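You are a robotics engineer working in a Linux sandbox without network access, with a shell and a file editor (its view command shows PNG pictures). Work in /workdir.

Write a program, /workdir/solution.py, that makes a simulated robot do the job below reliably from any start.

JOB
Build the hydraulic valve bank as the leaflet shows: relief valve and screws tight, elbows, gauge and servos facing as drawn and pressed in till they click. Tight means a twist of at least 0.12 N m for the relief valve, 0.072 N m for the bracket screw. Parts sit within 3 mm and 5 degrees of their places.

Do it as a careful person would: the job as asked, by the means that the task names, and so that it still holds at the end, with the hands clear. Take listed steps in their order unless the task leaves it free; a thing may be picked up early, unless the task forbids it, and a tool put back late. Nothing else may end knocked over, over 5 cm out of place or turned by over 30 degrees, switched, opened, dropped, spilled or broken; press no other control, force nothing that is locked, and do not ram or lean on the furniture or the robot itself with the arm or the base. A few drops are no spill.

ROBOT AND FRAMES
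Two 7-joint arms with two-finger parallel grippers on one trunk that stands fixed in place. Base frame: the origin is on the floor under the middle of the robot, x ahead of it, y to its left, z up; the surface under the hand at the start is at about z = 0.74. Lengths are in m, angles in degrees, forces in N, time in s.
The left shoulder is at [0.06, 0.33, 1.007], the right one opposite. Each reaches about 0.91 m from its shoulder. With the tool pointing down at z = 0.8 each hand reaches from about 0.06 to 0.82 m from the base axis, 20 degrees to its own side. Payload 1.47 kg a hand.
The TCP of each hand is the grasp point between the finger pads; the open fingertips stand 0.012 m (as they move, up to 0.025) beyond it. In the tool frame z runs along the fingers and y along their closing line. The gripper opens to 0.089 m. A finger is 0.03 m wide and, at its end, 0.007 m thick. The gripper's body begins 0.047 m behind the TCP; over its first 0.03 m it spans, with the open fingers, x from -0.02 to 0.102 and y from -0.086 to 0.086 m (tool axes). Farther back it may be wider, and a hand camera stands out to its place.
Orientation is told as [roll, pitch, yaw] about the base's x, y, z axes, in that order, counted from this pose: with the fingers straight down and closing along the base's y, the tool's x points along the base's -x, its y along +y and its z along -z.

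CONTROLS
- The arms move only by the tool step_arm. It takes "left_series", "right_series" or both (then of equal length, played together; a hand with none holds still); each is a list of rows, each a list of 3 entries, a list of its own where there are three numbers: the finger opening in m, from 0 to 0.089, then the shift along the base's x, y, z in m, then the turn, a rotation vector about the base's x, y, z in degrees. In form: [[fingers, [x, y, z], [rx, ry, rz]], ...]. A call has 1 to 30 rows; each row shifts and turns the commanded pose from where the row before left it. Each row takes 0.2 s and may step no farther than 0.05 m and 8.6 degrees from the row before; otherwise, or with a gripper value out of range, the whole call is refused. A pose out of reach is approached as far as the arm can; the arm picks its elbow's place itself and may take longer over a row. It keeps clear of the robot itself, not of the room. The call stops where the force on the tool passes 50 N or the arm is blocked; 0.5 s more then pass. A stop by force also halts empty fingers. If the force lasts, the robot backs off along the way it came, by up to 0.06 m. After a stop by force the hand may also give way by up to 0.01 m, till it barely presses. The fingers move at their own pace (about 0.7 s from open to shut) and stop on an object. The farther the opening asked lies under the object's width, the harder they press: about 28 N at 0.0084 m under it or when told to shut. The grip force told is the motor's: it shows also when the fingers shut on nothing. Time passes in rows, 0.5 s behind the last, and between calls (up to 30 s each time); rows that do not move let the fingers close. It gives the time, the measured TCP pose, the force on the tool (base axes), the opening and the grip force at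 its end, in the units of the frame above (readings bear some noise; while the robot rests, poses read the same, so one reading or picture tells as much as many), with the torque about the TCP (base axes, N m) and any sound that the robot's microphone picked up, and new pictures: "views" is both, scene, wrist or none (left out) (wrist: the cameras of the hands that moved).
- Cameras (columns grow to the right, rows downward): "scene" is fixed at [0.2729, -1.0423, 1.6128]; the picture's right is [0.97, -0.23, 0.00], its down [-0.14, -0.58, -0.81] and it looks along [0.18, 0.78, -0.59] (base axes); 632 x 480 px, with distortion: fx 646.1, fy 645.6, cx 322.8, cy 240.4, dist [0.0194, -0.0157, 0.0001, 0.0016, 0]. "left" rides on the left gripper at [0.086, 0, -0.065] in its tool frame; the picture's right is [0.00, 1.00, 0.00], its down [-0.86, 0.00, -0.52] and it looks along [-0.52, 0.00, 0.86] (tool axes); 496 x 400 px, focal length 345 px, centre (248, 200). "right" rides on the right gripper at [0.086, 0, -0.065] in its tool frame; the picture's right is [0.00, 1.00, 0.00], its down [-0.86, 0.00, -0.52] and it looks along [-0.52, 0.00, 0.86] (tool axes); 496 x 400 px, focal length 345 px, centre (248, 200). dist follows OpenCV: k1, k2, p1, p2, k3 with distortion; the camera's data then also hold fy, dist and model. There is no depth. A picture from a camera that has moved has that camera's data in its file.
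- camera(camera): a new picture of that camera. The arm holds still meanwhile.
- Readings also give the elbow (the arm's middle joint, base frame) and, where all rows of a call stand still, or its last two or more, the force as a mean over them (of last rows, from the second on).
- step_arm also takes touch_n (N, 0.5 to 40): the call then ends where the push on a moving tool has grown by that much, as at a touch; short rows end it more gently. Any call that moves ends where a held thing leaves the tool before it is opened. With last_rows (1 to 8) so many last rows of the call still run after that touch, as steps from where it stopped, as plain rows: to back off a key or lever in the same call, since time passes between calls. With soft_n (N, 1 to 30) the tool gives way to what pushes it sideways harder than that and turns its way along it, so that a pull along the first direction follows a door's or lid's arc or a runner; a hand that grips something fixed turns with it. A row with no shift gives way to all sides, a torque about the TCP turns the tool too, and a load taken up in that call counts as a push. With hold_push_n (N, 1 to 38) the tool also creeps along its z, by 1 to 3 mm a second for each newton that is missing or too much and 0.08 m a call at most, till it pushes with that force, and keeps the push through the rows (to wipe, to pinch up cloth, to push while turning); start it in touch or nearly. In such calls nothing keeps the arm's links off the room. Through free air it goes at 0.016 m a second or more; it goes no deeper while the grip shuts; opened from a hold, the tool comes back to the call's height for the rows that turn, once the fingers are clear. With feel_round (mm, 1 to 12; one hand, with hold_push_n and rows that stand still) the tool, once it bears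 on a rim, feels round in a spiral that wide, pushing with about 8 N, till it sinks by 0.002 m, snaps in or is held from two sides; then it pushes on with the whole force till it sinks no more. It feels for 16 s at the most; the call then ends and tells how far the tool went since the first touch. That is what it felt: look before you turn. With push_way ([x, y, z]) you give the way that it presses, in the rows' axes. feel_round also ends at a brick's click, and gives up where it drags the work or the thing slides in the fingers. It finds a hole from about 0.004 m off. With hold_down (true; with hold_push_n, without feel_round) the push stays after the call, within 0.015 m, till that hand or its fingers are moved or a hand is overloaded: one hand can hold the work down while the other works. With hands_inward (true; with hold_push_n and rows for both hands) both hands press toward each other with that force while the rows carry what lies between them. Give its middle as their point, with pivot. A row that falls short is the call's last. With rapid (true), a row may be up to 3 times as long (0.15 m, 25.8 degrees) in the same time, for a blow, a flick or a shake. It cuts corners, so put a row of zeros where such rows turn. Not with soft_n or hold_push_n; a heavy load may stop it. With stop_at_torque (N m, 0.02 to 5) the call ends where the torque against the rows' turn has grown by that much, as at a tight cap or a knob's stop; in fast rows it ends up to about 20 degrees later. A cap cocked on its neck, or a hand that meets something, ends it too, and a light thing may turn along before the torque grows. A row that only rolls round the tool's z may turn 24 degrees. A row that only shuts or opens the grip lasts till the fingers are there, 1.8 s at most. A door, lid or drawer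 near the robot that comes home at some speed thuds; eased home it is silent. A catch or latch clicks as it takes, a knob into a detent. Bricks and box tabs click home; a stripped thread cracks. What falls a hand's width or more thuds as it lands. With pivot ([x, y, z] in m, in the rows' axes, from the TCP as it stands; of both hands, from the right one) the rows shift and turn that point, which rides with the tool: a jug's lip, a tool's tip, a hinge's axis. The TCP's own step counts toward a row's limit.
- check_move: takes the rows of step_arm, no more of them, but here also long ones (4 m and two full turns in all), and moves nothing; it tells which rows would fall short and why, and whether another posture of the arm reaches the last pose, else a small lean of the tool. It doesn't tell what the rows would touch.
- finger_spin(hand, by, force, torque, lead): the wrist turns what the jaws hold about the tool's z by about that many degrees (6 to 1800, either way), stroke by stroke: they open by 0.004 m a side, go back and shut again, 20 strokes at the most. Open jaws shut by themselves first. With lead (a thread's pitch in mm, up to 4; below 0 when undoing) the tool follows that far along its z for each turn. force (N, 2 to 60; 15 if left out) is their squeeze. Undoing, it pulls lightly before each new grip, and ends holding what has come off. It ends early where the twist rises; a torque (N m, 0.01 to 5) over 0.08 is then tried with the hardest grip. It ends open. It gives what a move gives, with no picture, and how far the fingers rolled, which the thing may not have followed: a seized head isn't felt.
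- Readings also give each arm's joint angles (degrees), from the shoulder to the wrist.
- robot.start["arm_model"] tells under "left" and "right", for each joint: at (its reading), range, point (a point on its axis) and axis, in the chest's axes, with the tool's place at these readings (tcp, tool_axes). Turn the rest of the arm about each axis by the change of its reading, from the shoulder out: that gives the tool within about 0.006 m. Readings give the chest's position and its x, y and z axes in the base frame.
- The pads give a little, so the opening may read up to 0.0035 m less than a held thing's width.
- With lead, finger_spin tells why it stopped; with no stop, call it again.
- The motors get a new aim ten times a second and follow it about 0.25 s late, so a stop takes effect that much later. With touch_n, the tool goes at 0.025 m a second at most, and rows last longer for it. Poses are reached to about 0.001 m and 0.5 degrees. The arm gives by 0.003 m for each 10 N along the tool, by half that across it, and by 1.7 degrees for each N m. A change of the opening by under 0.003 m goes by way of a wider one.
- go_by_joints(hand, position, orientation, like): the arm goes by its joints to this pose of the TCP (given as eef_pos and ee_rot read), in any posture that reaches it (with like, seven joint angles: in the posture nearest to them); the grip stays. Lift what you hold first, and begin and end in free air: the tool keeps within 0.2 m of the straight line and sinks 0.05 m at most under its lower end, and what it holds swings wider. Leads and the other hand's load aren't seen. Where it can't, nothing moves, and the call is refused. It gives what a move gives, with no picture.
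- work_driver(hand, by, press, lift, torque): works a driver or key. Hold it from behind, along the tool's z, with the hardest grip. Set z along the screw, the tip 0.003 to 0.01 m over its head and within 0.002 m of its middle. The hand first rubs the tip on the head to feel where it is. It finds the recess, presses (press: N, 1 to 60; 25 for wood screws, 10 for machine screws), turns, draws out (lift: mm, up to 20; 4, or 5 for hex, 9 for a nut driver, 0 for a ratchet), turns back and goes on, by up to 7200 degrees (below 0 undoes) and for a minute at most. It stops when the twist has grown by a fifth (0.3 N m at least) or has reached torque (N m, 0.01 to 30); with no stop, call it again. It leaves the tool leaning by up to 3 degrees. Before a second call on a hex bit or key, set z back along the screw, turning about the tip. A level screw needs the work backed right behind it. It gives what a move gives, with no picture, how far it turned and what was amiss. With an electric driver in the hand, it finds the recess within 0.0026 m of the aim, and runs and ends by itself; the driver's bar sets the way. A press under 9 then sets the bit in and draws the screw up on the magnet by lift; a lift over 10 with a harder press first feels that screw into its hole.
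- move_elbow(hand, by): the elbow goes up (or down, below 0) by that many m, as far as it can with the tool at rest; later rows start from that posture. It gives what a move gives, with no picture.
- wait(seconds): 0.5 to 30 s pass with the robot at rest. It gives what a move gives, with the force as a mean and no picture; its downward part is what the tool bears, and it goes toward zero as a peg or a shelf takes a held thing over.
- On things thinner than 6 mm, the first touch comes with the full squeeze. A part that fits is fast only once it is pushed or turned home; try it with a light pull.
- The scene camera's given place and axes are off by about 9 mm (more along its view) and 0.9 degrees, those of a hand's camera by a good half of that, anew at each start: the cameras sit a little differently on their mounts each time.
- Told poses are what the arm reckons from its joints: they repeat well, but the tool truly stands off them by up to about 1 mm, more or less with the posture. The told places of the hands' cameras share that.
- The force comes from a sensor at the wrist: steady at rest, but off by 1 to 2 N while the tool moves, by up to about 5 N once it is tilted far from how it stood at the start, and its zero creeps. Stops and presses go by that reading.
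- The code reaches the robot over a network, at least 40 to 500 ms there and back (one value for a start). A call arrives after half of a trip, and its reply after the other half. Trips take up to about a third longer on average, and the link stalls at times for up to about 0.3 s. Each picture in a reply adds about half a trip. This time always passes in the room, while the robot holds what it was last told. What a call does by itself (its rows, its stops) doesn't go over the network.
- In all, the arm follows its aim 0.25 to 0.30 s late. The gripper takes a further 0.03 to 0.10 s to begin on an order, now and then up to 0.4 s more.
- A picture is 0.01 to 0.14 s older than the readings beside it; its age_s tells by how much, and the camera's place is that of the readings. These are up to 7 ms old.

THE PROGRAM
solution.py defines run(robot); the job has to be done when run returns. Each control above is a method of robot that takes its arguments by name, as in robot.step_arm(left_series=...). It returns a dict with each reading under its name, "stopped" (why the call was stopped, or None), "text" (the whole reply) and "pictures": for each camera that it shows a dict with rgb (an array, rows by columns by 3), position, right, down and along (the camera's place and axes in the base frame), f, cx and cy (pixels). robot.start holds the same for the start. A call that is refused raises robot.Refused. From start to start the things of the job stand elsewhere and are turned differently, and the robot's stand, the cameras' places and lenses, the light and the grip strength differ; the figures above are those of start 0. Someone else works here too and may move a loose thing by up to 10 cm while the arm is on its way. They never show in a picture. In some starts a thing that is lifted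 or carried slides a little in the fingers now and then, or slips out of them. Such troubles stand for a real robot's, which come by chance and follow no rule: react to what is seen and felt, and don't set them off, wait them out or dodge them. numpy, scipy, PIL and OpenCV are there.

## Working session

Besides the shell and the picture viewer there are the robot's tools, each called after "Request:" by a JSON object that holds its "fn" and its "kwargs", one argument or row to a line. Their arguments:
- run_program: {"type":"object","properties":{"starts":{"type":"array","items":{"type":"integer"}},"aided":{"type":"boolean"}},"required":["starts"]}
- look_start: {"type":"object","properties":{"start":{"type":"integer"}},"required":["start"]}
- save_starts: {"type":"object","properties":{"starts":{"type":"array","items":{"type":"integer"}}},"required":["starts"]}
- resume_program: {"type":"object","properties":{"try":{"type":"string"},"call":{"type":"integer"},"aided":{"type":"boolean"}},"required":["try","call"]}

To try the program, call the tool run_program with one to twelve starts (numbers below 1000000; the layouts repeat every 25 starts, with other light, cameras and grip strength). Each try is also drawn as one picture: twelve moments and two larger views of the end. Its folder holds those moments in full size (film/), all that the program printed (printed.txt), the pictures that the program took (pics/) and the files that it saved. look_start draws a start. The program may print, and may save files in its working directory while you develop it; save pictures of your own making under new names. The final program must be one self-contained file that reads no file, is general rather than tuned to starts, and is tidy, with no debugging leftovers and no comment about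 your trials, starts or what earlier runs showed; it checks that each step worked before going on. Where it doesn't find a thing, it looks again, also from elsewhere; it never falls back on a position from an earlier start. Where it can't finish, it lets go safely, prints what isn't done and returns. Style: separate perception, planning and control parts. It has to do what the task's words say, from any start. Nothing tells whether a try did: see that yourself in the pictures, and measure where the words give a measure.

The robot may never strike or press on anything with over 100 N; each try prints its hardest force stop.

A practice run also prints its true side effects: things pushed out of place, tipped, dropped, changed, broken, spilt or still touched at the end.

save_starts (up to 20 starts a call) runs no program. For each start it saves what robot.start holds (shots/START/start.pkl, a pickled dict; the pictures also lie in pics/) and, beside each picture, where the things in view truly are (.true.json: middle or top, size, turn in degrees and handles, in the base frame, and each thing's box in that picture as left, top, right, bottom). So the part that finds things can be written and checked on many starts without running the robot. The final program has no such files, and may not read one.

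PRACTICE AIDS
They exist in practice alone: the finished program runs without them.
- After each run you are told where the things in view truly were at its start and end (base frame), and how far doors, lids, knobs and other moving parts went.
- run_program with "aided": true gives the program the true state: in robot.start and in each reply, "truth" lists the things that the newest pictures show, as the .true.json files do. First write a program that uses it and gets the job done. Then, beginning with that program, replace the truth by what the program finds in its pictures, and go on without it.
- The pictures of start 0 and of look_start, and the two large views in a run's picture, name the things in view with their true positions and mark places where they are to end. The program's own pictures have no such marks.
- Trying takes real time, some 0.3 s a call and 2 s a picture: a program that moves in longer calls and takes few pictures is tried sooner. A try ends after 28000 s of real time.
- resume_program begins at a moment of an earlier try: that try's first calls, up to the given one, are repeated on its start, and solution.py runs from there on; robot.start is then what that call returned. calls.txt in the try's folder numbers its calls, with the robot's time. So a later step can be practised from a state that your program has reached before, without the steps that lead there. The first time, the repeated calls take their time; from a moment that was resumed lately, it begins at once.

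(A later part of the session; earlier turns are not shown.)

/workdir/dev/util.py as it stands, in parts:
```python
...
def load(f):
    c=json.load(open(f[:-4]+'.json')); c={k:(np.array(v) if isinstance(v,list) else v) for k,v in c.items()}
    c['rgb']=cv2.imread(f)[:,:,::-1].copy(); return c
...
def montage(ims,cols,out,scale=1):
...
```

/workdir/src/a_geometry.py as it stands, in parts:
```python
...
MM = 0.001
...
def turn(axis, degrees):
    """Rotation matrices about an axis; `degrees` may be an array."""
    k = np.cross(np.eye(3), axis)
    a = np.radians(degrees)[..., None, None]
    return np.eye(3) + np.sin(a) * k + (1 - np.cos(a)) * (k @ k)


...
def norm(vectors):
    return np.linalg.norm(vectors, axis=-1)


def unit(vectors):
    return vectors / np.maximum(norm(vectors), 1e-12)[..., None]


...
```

View /workdir/tmp/a.png

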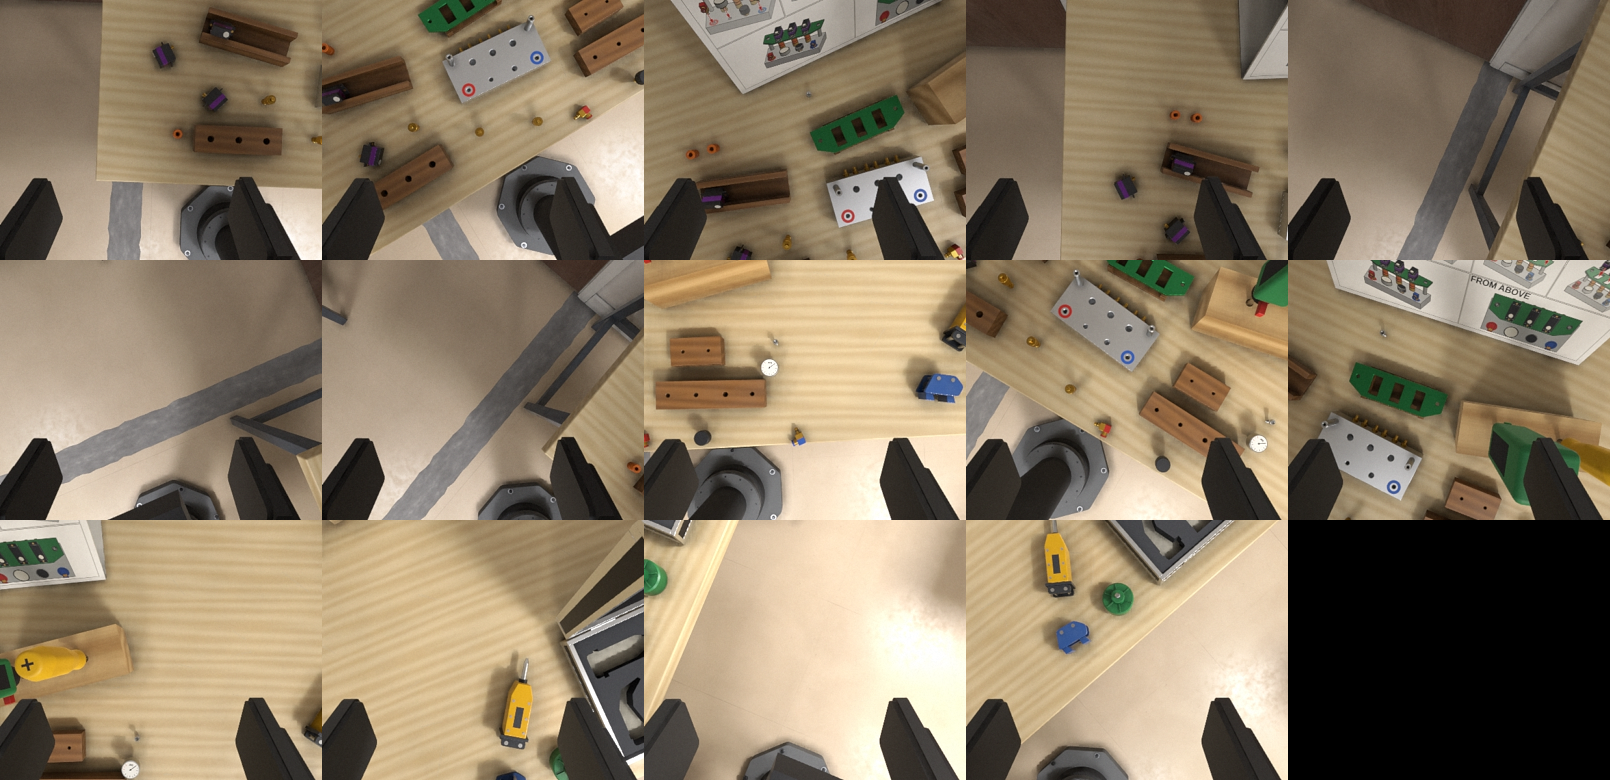

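Request:
{"fn": "run_program", "kwargs": {
  "starts": [4,8,11,13,14,15,16,17,19,20,23,24],
  "aided": true
}}

```text
start 4: the program ran to its end; ended at 62 s after 44 calls; force stops 0; side effects: none; picture: runs/022_start4/film.png
truly, at the start (base frame, m): valve block middle [0.666, -0.036, 0.767], turned -91.0 degrees; valve spool middle [0.778, 0.231, 0.756], turned 156.0 degrees; shaft coupling middle [0.58, 0.395, 0.748], turned -47.0 degrees; valve spool middle [0.667, 0.112, 0.756], turned 162.0 degrees; shaft coupling middle [0.832, 0.14, 0.748], turned -171.0 degrees; valve spool middle [0.51, 0.28, 0.756], turned 0.0 degrees; shaft coupling middle [0.714, 0.077, 0.748], turned -100.0 degrees; servo plate middle [0.797, 0.032, 0.754], turned -92.0 degrees; valve servo middle [0.647, 0.351, 0.747], turned -65.0 degrees; valve servo middle [0.512, 0.179, 0.747], turned -172.0 degrees; valve servo middle [0.574, 0.026, 0.747], turned -39.0 degrees; red elbow middle [0.538, -0.074, 0.746], turned -124.0 degrees; blue elbow middle [0.676, -0.274, 0.746], turned -134.0 degrees; pressure gauge middle [0.552, -0.041, 0.754], turned -1.0 degrees; relief valve middle [0.576, -0.34, 0.754], turned -59.0 degrees; bracket screw middle [0.516, 0.094, 0.748], turned 37.0 degrees
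truly, at the end (base frame, m): valve block middle [0.666, -0.036, 0.767], turned -91.0 degrees; valve spool middle [0.778, 0.231, 0.756], turned 156.0 degrees; shaft coupling middle [0.58, 0.395, 0.748], turned -47.0 degrees; valve spool middle [0.667, 0.112, 0.756], turned 162.0 degrees; shaft coupling middle [0.832, 0.14, 0.748], turned -171.0 degrees; valve spool middle [0.51, 0.28, 0.756], turned 0.0 degrees; shaft coupling middle [0.714, 0.077, 0.748], turned -100.0 degrees; servo plate middle [0.797, 0.032, 0.754], turned -92.0 degrees; valve servo middle [0.647, 0.351, 0.747], turned -65.0 degrees; valve servo middle [0.512, 0.179, 0.747], turned -172.0 degrees; valve servo middle [0.574, 0.026, 0.747], turned -39.0 degrees; red elbow middle [0.538, -0.074, 0.746], turned -124.0 degrees; blue elbow middle [0.676, -0.274, 0.746], turned -134.0 degrees; pressure gauge middle [0.552, -0.041, 0.754], turned -1.0 degrees; relief valve middle [0.576, -0.34, 0.754], turned -59.0 degrees; bracket screw middle [0.516, 0.094, 0.748], turned 37.0 degrees
grip [22.3, 23.0]

start 8: the program ran to its end; ended at 51 s after 44 calls; force stops 0; side effects: none; picture: runs/022_start8/film.png
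truly, at the start (base frame, m): valve block middle [0.542, -0.022, 0.767], turned 79.0 degrees; valve spool middle [0.425, 0.173, 0.756], turned -62.0 degrees; shaft coupling middle [0.64, 0.064, 0.748], turned 59.0 degrees; valve spool middle [0.438, 0.302, 0.756], turned 144.0 degrees; shaft coupling middle [0.7, 0.199, 0.748], turned 38.0 degrees; valve spool middle [0.5, 0.308, 0.756], turned -103.0 degrees; shaft coupling middle [0.513, -0.147, 0.748], turned -100.0 degrees; servo plate middle [0.672, -0.044, 0.754], turned -92.0 degrees; valve servo middle [0.594, 0.336, 0.747], turned -113.0 degrees; valve servo middle [0.55, 0.179, 0.747], turned -46.0 degrees; valve servo middle [0.675, 0.278, 0.747], turned 107.0 degrees; red elbow middle [0.53, -0.294, 0.746], turned 170.0 degrees; blue elbow middle [0.694, -0.168, 0.746], turned 52.0 degrees; pressure gauge middle [0.41, -0.043, 0.754], turned 67.0 degrees; relief valve middle [0.436, -0.405, 0.754], turned 143.0 degrees; bracket screw middle [0.487, -0.38, 0.748], turned 177.0 degrees
truly, at the end (base frame, m): valve spool middle [0.438, 0.302, 0.756], turned 144.0 degrees; valve spool middle [0.5, 0.308, 0.756], turned -103.0 degrees; valve servo middle [0.594, 0.336, 0.747], turned -113.0 degrees; valve servo middle [0.55, 0.179, 0.747], turned -46.0 degrees; valve servo middle [0.675, 0.278, 0.747], turned 107.0 degrees; bracket screw middle [0.487, -0.38, 0.748], turned 177.0 degrees; quick coupler middle [0.471, -0.624, 0.756], turned -100.0 degrees; lifting magnet middle [0.47, -0.725, 0.762], turned -90.0 degrees; breaker attachment middle [0.597, -0.696, 0.756], turned -35.0 degrees; cross screwdriver middle [0.631, -0.341, 0.841], turned -92.0 degrees
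grip [20.7, 20.4]

start 11: the program ran to its end; ended at 53 s after 44 calls; force stops 0; side effects: none; picture: runs/022_start11/film.png
truly, at the start (base frame, m): valve block middle [0.602, -0.071, 0.767], turned -113.0 degrees; valve spool middle [0.449, 0.17, 0.756], turned 170.0 degrees; shaft coupling middle [0.645, 0.306, 0.748], turned -75.0 degrees; valve spool middle [0.599, 0.121, 0.756], turned -6.0 degrees; shaft coupling middle [0.481, -0.038, 0.748], turned -172.0 degrees; valve spool middle [0.542, 0.144, 0.756], turned -31.0 degrees; shaft coupling middle [0.607, 0.241, 0.748], turned 43.0 degrees; servo plate middle [0.736, -0.065, 0.754], turned -94.0 degrees; valve servo middle [0.782, 0.074, 0.747], turned 42.0 degrees; valve servo middle [0.559, 0.065, 0.747], turned 58.0 degrees; valve servo middle [0.466, -0.109, 0.747], turned 166.0 degrees; red elbow middle [0.483, -0.189, 0.747], turned 37.0 degrees; blue elbow middle [0.515, -0.409, 0.746], turned -33.0 degrees; pressure gauge middle [0.607, -0.308, 0.754], turned 91.0 degrees; relief valve middle [0.561, -0.414, 0.754], turned 34.0 degrees; bracket screw middle [0.502, 0.052, 0.748], turned 140.0 degrees
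truly, at the end (base frame, m): blue elbow middle [0.515, -0.409, 0.746], turned -33.0 degrees; relief valve middle [0.561, -0.414, 0.754], turned 34.0 degrees; quick coupler middle [0.521, -0.624, 0.756], turned -100.0 degrees; lifting magnet middle [0.52, -0.725, 0.762], turned -90.0 degrees; breaker attachment middle [0.647, -0.696, 0.756], turned -35.0 degrees
grip [22.1, 22.2]

start 13: the program ran to its end; ended at 67 s after 44 calls; force stops 0; side effects: none; picture: runs/022_start13/film.png
truly, at the start (base frame, m): valve block middle [0.602, 0.014, 0.767], turned -86.0 degrees; valve spool middle [0.601, 0.258, 0.747], turned -104.0 degrees; shaft coupling middle [0.773, 0.069, 0.748], turned -6.0 degrees; valve spool middle [0.67, 0.353, 0.756], turned -39.0 degrees; shaft coupling middle [0.489, 0.127, 0.748], turned 43.0 degrees; valve spool middle [0.581, 0.136, 0.756], turned -5.0 degrees; shaft coupling middle [0.735, 0.115, 0.748], turned 153.0 degrees; servo plate middle [0.704, -0.037, 0.754], turned -98.0 degrees; valve servo middle [0.757, 0.199, 0.747], turned -1.0 degrees; valve servo middle [0.785, 0.315, 0.747], turned -118.0 degrees; valve servo middle [0.481, 0.035, 0.747], turned 40.0 degrees; red elbow middle [0.505, -0.368, 0.746], turned -70.0 degrees; blue elbow middle [0.48, -0.01, 0.746], turned 65.0 degrees; pressure gauge middle [0.564, -0.258, 0.754], turned 177.0 degrees; relief valve middle [0.503, -0.12, 0.754], turned 106.0 degrees; bracket screw middle [0.45, -0.098, 0.748], turned -161.0 degrees
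truly, at the end (base frame, m): valve block middle [0.602, 0.014, 0.767], turned -86.0 degrees; valve spool middle [0.601, 0.258, 0.747], turned -104.0 degrees; shaft coupling middle [0.773, 0.069, 0.748], turned -6.0 degrees; valve spool middle [0.67, 0.353, 0.756], turned -39.0 degrees; shaft coupling middle [0.489, 0.127, 0.748], turned 43.0 degrees; valve spool middle [0.581, 0.136, 0.756], turned -5.0 degrees; shaft coupling middle [0.735, 0.115, 0.748], turned 153.0 degrees; servo plate middle [0.704, -0.037, 0.754], turned -98.0 degrees; valve servo middle [0.757, 0.199, 0.747], turned -1.0 degrees; valve servo middle [0.785, 0.315, 0.747], turned -118.0 degrees; valve servo middle [0.481, 0.035, 0.747], turned 40.0 degrees; red elbow middle [0.505, -0.368, 0.746], turned -70.0 degrees; blue elbow middle [0.48, -0.01, 0.746], turned 65.0 degrees; pressure gauge middle [0.564, -0.258, 0.754], turned 177.0 degrees; relief valve middle [0.503, -0.12, 0.754], turned 106.0 degrees; bracket screw middle [0.45, -0.098, 0.748], turned -161.0 degrees
grip [21.4, 22.3]

start 14: the program ran to its end; ended at 62 s after 44 calls; force stops 0; side effects: none; picture: runs/022_start14/film.png
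truly, at the start (base frame, m): valve block middle [0.59, 0.076, 0.767], turned 53.0 degrees; valve spool middle [0.493, 0.4, 0.756], turned 153.0 degrees; shaft coupling middle [0.46, 0.261, 0.748], turned 24.0 degrees; valve spool middle [0.733, 0.317, 0.756], turned -173.0 degrees; shaft coupling middle [0.568, 0.247, 0.748], turned -124.0 degrees; valve spool middle [0.79, 0.117, 0.756], turned -40.0 degrees; shaft coupling middle [0.813, 0.249, 0.748], turned 153.0 degrees; servo plate middle [0.719, 0.087, 0.754], turned -94.0 degrees; valve servo middle [0.67, 0.465, 0.747], turned -85.0 degrees; valve servo middle [0.572, 0.437, 0.747], turned 7.0 degrees; valve servo middle [0.758, 0.207, 0.747], turned 105.0 degrees; red elbow middle [0.638, 0.209, 0.746], turned -171.0 degrees; blue elbow middle [0.577, -0.208, 0.746], turned -62.0 degrees; pressure gauge middle [0.642, -0.164, 0.754], turned 132.0 degrees; relief valve middle [0.581, -0.236, 0.754], turned 102.0 degrees; bracket screw middle [0.465, -0.174, 0.748], turned -2.0 degrees
truly, at the end (base frame, m): valve block middle [0.59, 0.076, 0.767], turned 53.0 degrees; valve spool middle [0.493, 0.4, 0.756], turned 153.0 degrees; valve spool middle [0.733, 0.317, 0.756], turned -173.0 degrees; shaft coupling middle [0.568, 0.247, 0.748], turned -124.0 degrees; valve spool middle [0.79, 0.117, 0.756], turned -40.0 degrees; shaft coupling middle [0.813, 0.249, 0.748], turned 153.0 degrees; servo plate middle [0.719, 0.087, 0.754], turned -94.0 degrees; valve servo middle [0.67, 0.465, 0.747], turned -85.0 degrees; valve servo middle [0.572, 0.437, 0.747], turned 7.0 degrees; valve servo middle [0.758, 0.207, 0.747], turned 105.0 degrees; red elbow middle [0.638, 0.209, 0.746], turned -171.0 degrees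; blue elbow middle [0.577, -0.208, 0.746], turned -62.0 degrees; pressure gauge middle [0.642, -0.164, 0.754], turned 132.0 degrees; relief valve middle [0.581, -0.236, 0.754], turned 102.0 degrees; bracket screw middle [0.465, -0.174, 0.748], turned -2.0 degrees; bracket screw middle [0.464, 0.111, 0.748], turned 42.0 degrees
grip [22.8, 22.6]

start 15: the program ran to its end; ended at 61 s after 44 calls; force stops 0; side effects: none; picture: runs/022_start15/film.png
truly, at the start (base frame, m): valve block middle [0.554, 0.0, 0.767], turned -90.0 degrees; valve spool middle [0.399, -0.012, 0.756], turned -32.0 degrees; shaft coupling middle [0.542, 0.323, 0.748], turned -156.0 degrees; valve spool middle [0.412, 0.332, 0.756], turned -84.0 degrees; shaft coupling middle [0.594, -0.119, 0.748], turned -18.0 degrees; valve spool middle [0.475, 0.022, 0.756], turned -144.0 degrees; shaft coupling middle [0.65, 0.101, 0.748], turned -121.0 degrees; servo plate middle [0.677, -0.011, 0.754], turned -82.0 degrees; valve servo middle [0.421, 0.083, 0.747], turned 25.0 degrees; valve servo middle [0.574, 0.113, 0.747], turned -69.0 degrees; valve servo middle [0.551, 0.221, 0.747], turned -49.0 degrees; red elbow middle [0.599, -0.189, 0.746], turned -14.0 degrees; blue elbow middle [0.471, -0.324, 0.746], turned 85.0 degrees; pressure gauge middle [0.398, -0.218, 0.754], turned -154.0 degrees; relief valve middle [0.486, -0.064, 0.754], turned -177.0 degrees; bracket screw middle [0.67, 0.149, 0.748], turned -46.0 degrees
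truly, at the end (base frame, m): valve block middle [0.554, 0.0, 0.767], turned -90.0 degrees; valve spool middle [0.399, -0.012, 0.756], turned -32.0 degrees; shaft coupling middle [0.542, 0.323, 0.748], turned -156.0 degrees; shaft coupling middle [0.594, -0.119, 0.748], turned -18.0 degrees; valve spool middle [0.475, 0.022, 0.756], turned -144.0 degrees; shaft coupling middle [0.65, 0.101, 0.748], turned -121.0 degrees; servo plate middle [0.677, -0.011, 0.754], turned -82.0 degrees; valve servo middle [0.421, 0.083, 0.747], turned 25.0 degrees; valve servo middle [0.574, 0.113, 0.747], turned -69.0 degrees; valve servo middle [0.551, 0.221, 0.747], turned -49.0 degrees; red elbow middle [0.599, -0.189, 0.746], turned -14.0 degrees; blue elbow middle [0.471, -0.324, 0.746], turned 85.0 degrees; pressure gauge middle [0.398, -0.218, 0.754], turned -154.0 degrees; relief valve middle [0.486, -0.064, 0.754], turned -177.0 degrees; bracket screw middle [0.67, 0.149, 0.748], turned -46.0 degrees; bracket screw middle [0.641, -0.117, 0.748], turned -53.0 degrees
grip [23.2, 22.7]

start 16: the program ran to its end; ended at 54 s after 44 calls; force stops 0; side effects: none; picture: runs/022_start16/film.png
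truly, at the start (base frame, m): valve block middle [0.54, -0.069, 0.767], turned -93.0 degrees; valve spool middle [0.477, 0.045, 0.756], turned 22.0 degrees; shaft coupling middle [0.557, 0.215, 0.748], turned 84.0 degrees; valve spool middle [0.67, 0.161, 0.756], turned 129.0 degrees; shaft coupling middle [0.426, 0.008, 0.748], turned -9.0 degrees; valve spool middle [0.49, 0.311, 0.756], turned -107.0 degrees; shaft coupling middle [0.446, -0.082, 0.748], turned -140.0 degrees; servo plate middle [0.665, -0.03, 0.754], turned -71.0 degrees; valve servo middle [0.422, 0.322, 0.747], turned 145.0 degrees; valve servo middle [0.61, 0.309, 0.747], turned -176.0 degrees; valve servo middle [0.623, -0.245, 0.747], turned 50.0 degrees; red elbow middle [0.569, -0.183, 0.747], turned -94.0 degrees; blue elbow middle [0.418, -0.347, 0.746], turned 11.0 degrees; pressure gauge middle [0.457, -0.404, 0.754], turned 158.0 degrees; relief valve middle [0.462, -0.133, 0.754], turned -148.0 degrees; bracket screw middle [0.42, -0.029, 0.748], turned 8.0 degrees
truly, at the end (base frame, m): valve block middle [0.54, -0.069, 0.767], turned -93.0 degrees; valve spool middle [0.477, 0.045, 0.756], turned 22.0 degrees; shaft coupling middle [0.557, 0.215, 0.748], turned 84.0 degrees; valve spool middle [0.67, 0.161, 0.756], turned 129.0 degrees; shaft coupling middle [0.426, 0.008, 0.748], turned -9.0 degrees; valve spool middle [0.49, 0.311, 0.756], turned -107.0 degrees; shaft coupling middle [0.446, -0.082, 0.748], turned -140.0 degrees; servo plate middle [0.665, -0.03, 0.754], turned -71.0 degrees; valve servo middle [0.422, 0.322, 0.747], turned 145.0 degrees; valve servo middle [0.61, 0.309, 0.747], turned -176.0 degrees; blue elbow middle [0.418, -0.347, 0.746], turned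 11.0 degrees; pressure gauge middle [0.457, -0.404, 0.754], turned 158.0 degrees; relief valve middle [0.462, -0.133, 0.754], turned -148.0 degrees; bracket screw middle [0.42, -0.029, 0.748], turned 8.0 degrees; bracket screw middle [0.741, -0.012, 0.748], turned 37.0 degrees; quick coupler middle [0.471, -0.624, 0.756], turned -100.0 degrees
grip [19.5, 19.5]

start 17: the program ran to its end; ended at 66 s after 44 calls; force stops 0; side effects: none; picture: runs/022_start17/film.png
truly, at the start (base frame, m): valve block middle [0.558, 0.068, 0.767], turned -102.0 degrees; valve spool middle [0.663, 0.327, 0.756], turned -85.0 degrees; shaft coupling middle [0.672, 0.189, 0.748], turned 89.0 degrees; valve spool middle [0.714, 0.157, 0.756], turned -170.0 degrees; shaft coupling middle [0.717, 0.398, 0.748], turned -17.0 degrees; valve spool middle [0.433, 0.105, 0.756], turned -56.0 degrees; shaft coupling middle [0.417, 0.258, 0.748], turned -58.0 degrees; servo plate middle [0.694, 0.052, 0.754], turned -89.0 degrees; valve servo middle [0.595, 0.232, 0.767], turned 71.0 degrees; valve servo middle [0.502, 0.426, 0.747], turned -13.0 degrees; valve servo middle [0.71, 0.265, 0.747], turned -77.0 degrees; red elbow middle [0.469, -0.009, 0.746], turned 47.0 degrees; blue elbow middle [0.592, -0.184, 0.746], turned -128.0 degrees; pressure gauge middle [0.714, -0.066, 0.754], turned 83.0 degrees; relief valve middle [0.492, -0.31, 0.754], turned -40.0 degrees; bracket screw middle [0.454, -0.06, 0.748], turned -111.0 degrees
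truly, at the end (base frame, m): valve spool middle [0.663, 0.327, 0.756], turned -85.0 degrees; valve spool middle [0.714, 0.157, 0.756], turned -170.0 degrees; shaft coupling middle [0.717, 0.398, 0.748], turned -17.0 degrees; shaft coupling middle [0.417, 0.258, 0.748], turned -58.0 degrees; servo plate middle [0.694, 0.052, 0.754], turned -89.0 degrees; valve servo middle [0.502, 0.426, 0.747], turned -13.0 degrees; valve servo middle [0.71, 0.265, 0.747], turned -77.0 degrees; pressure gauge middle [0.714, -0.066, 0.754], turned 83.0 degrees; bracket screw middle [0.412, 0.158, 0.748], turned -75.0 degrees; lifting magnet middle [0.47, -0.625, 0.762], turned -90.0 degrees; quick coupler middle [0.471, -0.524, 0.756], turned -100.0 degrees; breaker attachment middle [0.597, -0.596, 0.756], turned -35.0 degrees
grip [16.3, 16.0]

start 19: the program ran to its end; ended at 68 s after 44 calls; force stops 0; side effects: none; picture: runs/022_start19/film.png
truly, at the start (base frame, m): valve block middle [0.658, 0.013, 0.767], turned 87.0 degrees; valve spool middle [0.783, 0.256, 0.756], turned -22.0 degrees; shaft coupling middle [0.794, 0.158, 0.748], turned -85.0 degrees; valve spool middle [0.505, -0.004, 0.756], turned 109.0 degrees; shaft coupling middle [0.63, 0.153, 0.748], turned 71.0 degrees; valve spool middle [0.526, 0.337, 0.756], turned -5.0 degrees; shaft coupling middle [0.589, -0.056, 0.748], turned 8.0 degrees; servo plate middle [0.806, -0.032, 0.754], turned -99.0 degrees; valve servo middle [0.797, 0.096, 0.747], turned -42.0 degrees; valve servo middle [0.543, 0.057, 0.747], turned 52.0 degrees; valve servo middle [0.568, -0.004, 0.747], turned -168.0 degrees; red elbow middle [0.525, -0.15, 0.746], turned 86.0 degrees; blue elbow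 middle [0.626, -0.305, 0.746], turned -44.0 degrees; pressure gauge middle [0.511, -0.319, 0.754], turned -135.0 degrees; relief valve middle [0.598, -0.369, 0.754], turned -158.0 degrees; bracket screw middle [0.499, 0.129, 0.748], turned -152.0 degrees
truly, at the end (base frame, m): valve block middle [0.658, 0.013, 0.767], turned 87.0 degrees; valve spool middle [0.783, 0.256, 0.756], turned -22.0 degrees; shaft coupling middle [0.794, 0.158, 0.748], turned -85.0 degrees; valve spool middle [0.505, -0.004, 0.756], turned 109.0 degrees; shaft coupling middle [0.63, 0.153, 0.748], turned 71.0 degrees; valve spool middle [0.526, 0.337, 0.756], turned -5.0 degrees; shaft coupling middle [0.589, -0.056, 0.748], turned 8.0 degrees; servo plate middle [0.806, -0.032, 0.754], turned -99.0 degrees; valve servo middle [0.797, 0.096, 0.747], turned -42.0 degrees; valve servo middle [0.543, 0.057, 0.747], turned 52.0 degrees; valve servo middle [0.568, -0.004, 0.747], turned -168.0 degrees; red elbow middle [0.525, -0.15, 0.746], turned 86.0 degrees; blue elbow middle [0.626, -0.305, 0.746], turned -44.0 degrees; pressure gauge middle [0.511, -0.319, 0.754], turned -135.0 degrees; relief valve middle [0.598, -0.369, 0.754], turned -158.0 degrees; bracket screw middle [0.499, 0.129, 0.748], turned -152.0 degrees
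grip [17.5, 16.6]

start 20: the program ran to its end; ended at 50 s after 44 calls; force stops 0; side effects: none; picture: runs/022_start20/film.png
truly, at the start (base frame, m): valve block middle [0.604, -0.05, 0.767], turned -90.0 degrees; valve spool middle [0.582, 0.216, 0.747], turned 96.0 degrees; shaft coupling middle [0.627, 0.057, 0.748], turned 15.0 degrees; valve spool middle [0.743, 0.073, 0.756], turned 20.0 degrees; shaft coupling middle [0.731, 0.142, 0.748], turned -15.0 degrees; valve spool middle [0.553, 0.306, 0.756], turned -92.0 degrees; shaft coupling middle [0.525, 0.264, 0.748], turned -166.0 degrees; servo plate middle [0.733, -0.032, 0.754], turned -89.0 degrees; valve servo middle [0.511, -0.104, 0.747], turned -33.0 degrees; valve servo middle [0.493, -0.003, 0.747], turned 138.0 degrees; valve servo middle [0.69, 0.285, 0.747], turned 82.0 degrees; red elbow middle [0.467, -0.282, 0.746], turned -42.0 degrees; blue elbow middle [0.578, -0.146, 0.746], turned 116.0 degrees; pressure gauge middle [0.783, -0.147, 0.754], turned 137.0 degrees; relief valve middle [0.473, -0.185, 0.754], turned 19.0 degrees; bracket screw middle [0.49, -0.42, 0.748], turned 168.0 degrees
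truly, at the end (base frame, m): valve block middle [0.604, -0.05, 0.767], turned -90.0 degrees; valve spool middle [0.582, 0.216, 0.747], turned 96.0 degrees; shaft coupling middle [0.627, 0.057, 0.748], turned 15.0 degrees; valve spool middle [0.743, 0.073, 0.756], turned 20.0 degrees; shaft coupling middle [0.731, 0.142, 0.748], turned -15.0 degrees; valve spool middle [0.553, 0.306, 0.756], turned -92.0 degrees; shaft coupling middle [0.525, 0.264, 0.748], turned -166.0 degrees; servo plate middle [0.733, -0.032, 0.754], turned -89.0 degrees; valve servo middle [0.511, -0.104, 0.747], turned -33.0 degrees; valve servo middle [0.493, -0.003, 0.747], turned 138.0 degrees; valve servo middle [0.69, 0.285, 0.747], turned 82.0 degrees; red elbow middle [0.467, -0.282, 0.746], turned -42.0 degrees; blue elbow middle [0.578, -0.146, 0.746], turned 116.0 degrees; pressure gauge middle [0.783, -0.147, 0.754], turned 137.0 degrees; relief valve middle [0.473, -0.185, 0.754], turned 19.0 degrees; bracket screw middle [0.49, -0.42, 0.748], turned 168.0 degrees
grip [22.1, 22.6]

start 23: the program ran to its end; ended at 55 s after 44 calls; force stops 0; side effects: none; picture: runs/022_start23/film.png
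truly, at the start (base frame, m): valve block middle [0.604, 0.042, 0.767], turned 8.0 degrees; valve spool middle [0.523, 0.12, 0.756], turned -17.0 degrees; shaft coupling middle [0.783, 0.383, 0.748], turned -128.0 degrees; valve spool middle [0.764, 0.267, 0.756], turned 46.0 degrees; shaft coupling middle [0.612, 0.157, 0.748], turned -97.0 degrees; valve spool middle [0.531, 0.173, 0.756], turned -119.0 degrees; shaft coupling middle [0.572, 0.403, 0.748], turned 5.0 degrees; servo plate middle [0.79, 0.045, 0.754], turned -79.0 degrees; valve servo middle [0.639, 0.407, 0.747], turned 150.0 degrees; valve servo middle [0.812, 0.207, 0.747], turned -138.0 degrees; valve servo middle [0.752, 0.331, 0.757], turned -87.0 degrees; red elbow middle [0.622, -0.073, 0.746], turned -4.0 degrees; blue elbow middle [0.515, -0.062, 0.746], turned -120.0 degrees; pressure gauge middle [0.827, -0.073, 0.754], turned -39.0 degrees; relief valve middle [0.591, -0.288, 0.754], turned 46.0 degrees; bracket screw middle [0.521, -0.163, 0.748], turned 120.0 degrees
truly, at the end (base frame, m): valve block middle [0.604, 0.042, 0.767], turned 8.0 degrees; valve spool middle [0.523, 0.12, 0.756], turned -17.0 degrees; shaft coupling middle [0.783, 0.383, 0.748], turned -128.0 degrees; valve spool middle [0.764, 0.267, 0.756], turned 46.0 degrees; shaft coupling middle [0.612, 0.157, 0.748], turned -97.0 degrees; valve spool middle [0.531, 0.173, 0.756], turned -119.0 degrees; shaft coupling middle [0.572, 0.403, 0.748], turned 5.0 degrees; servo plate middle [0.79, 0.045, 0.754], turned -79.0 degrees; valve servo middle [0.639, 0.407, 0.747], turned 150.0 degrees; valve servo middle [0.812, 0.207, 0.747], turned -138.0 degrees; valve servo middle [0.752, 0.331, 0.757], turned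 -87.0 degrees; red elbow middle [0.622, -0.073, 0.746], turned -4.0 degrees; blue elbow middle [0.515, -0.062, 0.746], turned -120.0 degrees; pressure gauge middle [0.827, -0.073, 0.754], turned -39.0 degrees; relief valve middle [0.591, -0.288, 0.754], turned 46.0 degrees; bracket screw middle [0.521, -0.163, 0.748], turned 120.0 degrees
grip [16.3, 17.2]

start 24: the program ran to its end; ended at 49 s after 44 calls; force stops 0; side effects: none; picture: runs/022_start24/film.png
truly, at the start (base frame, m): valve block middle [0.649, -0.039, 0.767], turned -99.0 degrees; valve spool middle [0.529, 0.181, 0.756], turned -179.0 degrees; shaft coupling middle [0.81, 0.121, 0.748], turned 47.0 degrees; valve spool middle [0.515, 0.232, 0.756], turned -159.0 degrees; shaft coupling middle [0.555, 0.033, 0.748], turned 106.0 degrees; valve spool middle [0.524, -0.036, 0.756], turned -92.0 degrees; shaft coupling middle [0.641, 0.086, 0.748], turned 151.0 degrees; servo plate middle [0.781, 0.014, 0.754], turned -90.0 degrees; valve servo middle [0.58, 0.316, 0.747], turned -72.0 degrees; valve servo middle [0.808, 0.209, 0.747], turned -177.0 degrees; valve servo middle [0.707, 0.315, 0.747], turned 144.0 degrees; red elbow middle [0.521, -0.217, 0.746], turned 154.0 degrees; blue elbow middle [0.547, -0.13, 0.746], turned -34.0 degrees; pressure gauge middle [0.522, -0.341, 0.754], turned -108.0 degrees; relief valve middle [0.609, -0.407, 0.754], turned -59.0 degrees; bracket screw middle [0.522, -0.085, 0.748], turned -34.0 degrees
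truly, at the end (base frame, m): valve block middle [0.649, -0.039, 0.767], turned -99.0 degrees; valve spool middle [0.529, 0.181, 0.756], turned -179.0 degrees; shaft coupling middle [0.81, 0.121, 0.748], turned 47.0 degrees; valve spool middle [0.515, 0.232, 0.756], turned -159.0 degrees; shaft coupling middle [0.555, 0.033, 0.748], turned 106.0 degrees; valve spool middle [0.524, -0.036, 0.756], turned -92.0 degrees; shaft coupling middle [0.641, 0.086, 0.748], turned 151.0 degrees; servo plate middle [0.781, 0.014, 0.754], turned -90.0 degrees; valve servo middle [0.58, 0.316, 0.747], turned -72.0 degrees; valve servo middle [0.808, 0.209, 0.747], turned -177.0 degrees; valve servo middle [0.707, 0.315, 0.747], turned 144.0 degrees; red elbow middle [0.521, -0.217, 0.746], turned 154.0 degrees; blue elbow middle [0.547, -0.13, 0.746], turned -34.0 degrees; pressure gauge middle [0.522, -0.341, 0.754], turned -108.0 degrees; relief valve middle [0.609, -0.407, 0.754], turned -59.0 degrees; bracket screw middle [0.522, -0.085, 0.748], turned -34.0 degrees
grip [22.8, 22.7]
```

```bash
cd /workdir
cat > src/b_models.py <<'E'
# ======================================================================================
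# Models of the things
# ======================================================================================

COLOURS = ("table", "wood", "brass", "orange", "red", "blue", "purple", "green", "dark", "steel", "white", "mirror")
BENCH, WOOD, BRASS, ORANGE, RED, BLUE, PURPLE, GREEN, DARK, STEEL, WHITE, MIRROR = range(len(COLOURS))
NOTHING = -1


class Solid:
    """A convex outline (counter-clockwise) drawn out along the z of `axes`."""

    def __init__(self, outline, heights, colour, axes=np.eye(3)):
        n = len(outline)
        here, after = np.arange(n), np.roll(np.arange(n), -1)
        corners = np.array([[x, y, z] for z in heights for x, y in outline]) * MM
        normals = np.vstack([unit(np.cross(corners[after] - corners[here], Z)), -Z, Z])
        self.offsets = (normals * corners[np.r_[here, 0, n]]).sum(1)
        self.corners, self.normals, self.colour = corners @ axes.T, normals @ axes.T, colour
        self.ends = self.corners[np.c_[np.r_[here, here + n, after], np.r_[after, after + n, after + n]]]
        self.sides = self.normals[np.c_[np.r_[here, here, here], np.r_[here * 0 + n, here * 0 + n + 1, after]]]


def box(xs, ys, zs, colour, axes=np.eye(3)):
    (x0, x1), (y0, y1) = sorted(xs), sorted(ys)
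    return Solid([(x0, y0), (x1, y0), (x1, y1), (x0, y1)], zs, colour, axes)


def rod(radius, zs, colour, at=(0, 0), axes=np.eye(3)):
    angles = np.radians(np.arange(0, 360, 22.5))
    return Solid(np.c_[np.cos(angles), np.sin(angles)] * radius * 1.013 + at, zs, colour, axes)


class Shape:
    """A body made of solids, each of one colour."""

    def __init__(self, solids):
        self.solids = solids
        most = max(len(s.offsets) for s in solids)
        self.normals = np.array([np.resize(s.normals, (most, 3)) for s in solids], np.float32)
        self.offsets = np.array([np.resize(s.offsets, most) for s in solids], np.float32)
        self.colours = np.array([s.colour for s in solids])
        self.corners = np.vstack([s.corners for s in solids])
        self.ends = np.vstack([s.ends for s in solids])
        self.sides = np.vstack([s.sides for s in solids])
        self.middle = (self.corners.min(0) + self.corners.max(0)) / 2
        self.radius = norm(self.corners - self.middle).max()

    def cast(self, origin, rays):
        """How far along each ray the body is met, and in which colour."""
        gaps = (self.offsets - self.normals @ origin).T.astype(np.float32)[..., None]
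        slopes = np.swapaxes(self.normals, 0, 1) @ rays.T.astype(np.float32) + np.float32(1e-12)
        with np.errstate(divide="ignore", invalid="ignore"):
            steps = gaps / slopes
        enter = np.where(slopes < 0, steps, 0).max(0)
        enter[enter >= np.where(slopes < 0, np.inf, steps).min(0)] = np.inf
        depth = enter.min(0)
        return depth, np.where(np.isfinite(depth), self.colours[enter.argmin(0)], NOTHING)

    def edge_points(self, spacing, chosen=slice(None)):
        """Points spread along the edges, and the edges' directions there."""
        start, run = self.ends[chosen, 0], self.ends[chosen, 1] - self.ends[chosen, 0]
        counts = np.maximum(1, np.round(norm(run) / spacing)).astype(int)
        edge = np.repeat(np.arange(len(counts)), counts)
        part = (np.arange(len(edge)) - (np.cumsum(counts) - counts)[edge] + 0.5) / counts[edge]
        return start[edge] + part[:, None] * run[edge], unit(run)[edge]

    def outline(self, eye, spacing):
        """Points on the edges that bound a solid as seen from `eye`."""
        facing = (self.sides * (eye - self.ends[:, :1])).sum(2) > 0
        return self.edge_points(spacing, facing[:, 0] != facing[:, 1])


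ALONG_Y = turn(X, -90)
BLOCK_TOP = 21.3 * MM
POSTS = ((-67, 50), (67, 50))
BORES = ((-36, 38), (0, 38), (36, 38))

BLOCK = Shape([
    box((-80, 80), (-14, 60), (-21.3, -0.3), MIRROR), box((-80, 80), (-14, 60), (-0.3, 0), STEEL),
    rod(11, (0, 0.05), RED, (-61, 0)), rod(6.5, (0, 0.1), STEEL, (-61, 0)),
    rod(11, (0, 0.05), BLUE, (61, 0)), rod(6.5, (0, 0.1), STEEL, (61, 0)),
    *[rod(5.2, (0, 32.5), MIRROR, at) for at in POSTS],
    *[rod(5.5, (0, 0.1), MIRROR, at) for at in BORES],
    rod(4.5, (0, 0.1), MIRROR, (21, 0)), rod(3.6, (0, 0.1), MIRROR, (-21, 0))])

SPOOL = Shape([rod(4.9, (-16, 0), BRASS), rod(7.5, (0, 10.5), BRASS), rod(3, (10.5, 16.5), BRASS)])
COUPLING = Shape([rod(7.4, (0, 17), ORANGE), rod(3.3, (-0.05, 17.05), MIRROR)])
RELIEF = Shape([rod(4, (-8, 0), BRASS), rod(6, (0, 7), BRASS), rod(11.6, (7, 20), DARK)])
GAUGE = Shape([rod(3, (-9, 0), BRASS), rod(5.3, (0, 5), BRASS), rod(14, (5, 19), MIRROR), rod(12.6, (19, 19.1), WHITE)])
SCREW = Shape([rod(2.4, (-12, 0), STEEL), rod(4.5, (0, 4), STEEL)])
SERVO = Shape([
    box((-7.25, 7.25), (-14.75, 14.75), (-8, 21.5), DARK), box((-7.25, 7.25), (-21, 21), (0, 2.5), DARK),
    box((-7.4, 7.4), (-14.9, 14.9), (7.5, 15.5), PURPLE),
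    rod(2.8, (-14, -8), BRASS, (0, -7.2)), rod(4, (21.5, 21.7), WHITE, (0, -7.2))])
PLATE = Shape([
    box((-44, 44), (-24, -15.5), (0, 4), GREEN), box((-44, 44), (15.5, 24), (0, 4), GREEN),
    box((-28, -8), (-24, 24), (0, 4), GREEN), box((8, 28), (-24, 24), (0, 4), GREEN),
    Solid([(44, -24), (52, -24), (78, -8), (78, 24), (44, 24)], (0, 4), GREEN),
    Solid([(-44, 24), (-78, 24), (-78, -8), (-52, -24), (-44, -24)], (0, 4), GREEN)])


def elbow_shape(colour):
    return Shape([rod(3, (-10, 0), BRASS), box((-6, 6), (-6, 6), (0, 9), BRASS), box((-6, 6), (-6, 6), (9, 18), colour),
                  rod(4.5, (-12, -6), BRASS, (0, -12.5), ALONG_Y), rod(5.5, (-15, -12), colour, (0, -12.5), ALONG_Y)])

E
cat > tmp/t.py <<'E'
import pickle,time,sys
sys.path.insert(0,'dev')
from util import montage
L=pickle.load(open('runs/007_start7/log.pkl','rb'))
print([(i,l['tag']) for i,l in enumerate(L)])
L2=pickle.load(open('runs/022_start15/log.pkl','rb'))
import cv2
ims=[]
for s in (11,16,17,23,15,13,12,19):
    import glob
    LL=[l for l in pickle.load(open(glob.glob(f'runs/02[12]_start{s}/log.pkl')[0],'rb')) if l['tag']=='survey']
    k={11:8,16:7,17:0,23:3,15:7,13:3,12:11,19:10}[s]
    ims.append(cv2.imdecode(LL[k]['pic']['rgb'],1))
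montage(ims,4,'tmp/a.png',0.9)
E
python tmp/t.py
```

```text
[(0, 'fing'), (1, 'fing'), (2, 'fing'), (3, 'fing'), (4, 'servo'), (5, 'servo'), (6, 'servo'), (7, 'servo'), (8, 'servo'), (9, 'coupling'), (10, 'coupling'), (11, 'coupling'), (12, 'spool'), (13, 'spool'), (14, 'spool'), (15, 'block'), (16, 'block'), (17, 'block'), (18, 'block'), (19, 'block'), (20, 'block'), (21, 'block'), (22, 'block'), (23, 'block'), (24, 'plate'), (25, 'plate'), (26, 'plate'), (27, 'screw'), (28, 'elbow'), (29, 'elbow'), (30, 'elbow'), (31, 'elbow'), (32, 'elbow'), (33, 'fing'), (34, 'fing'), (35, 'fing'), (36, 'fing'), (37, 'relief'), (38, 'relief'), (39, 'relief'), (40, 'screw'), (41, 'screw'), (42, 'screw'), (43, 'gauge'), (44, 'gauge'), (45, 'block'), (46, 'block'), (47, 'block'), (48, 'block'), (49, 'block')]
```

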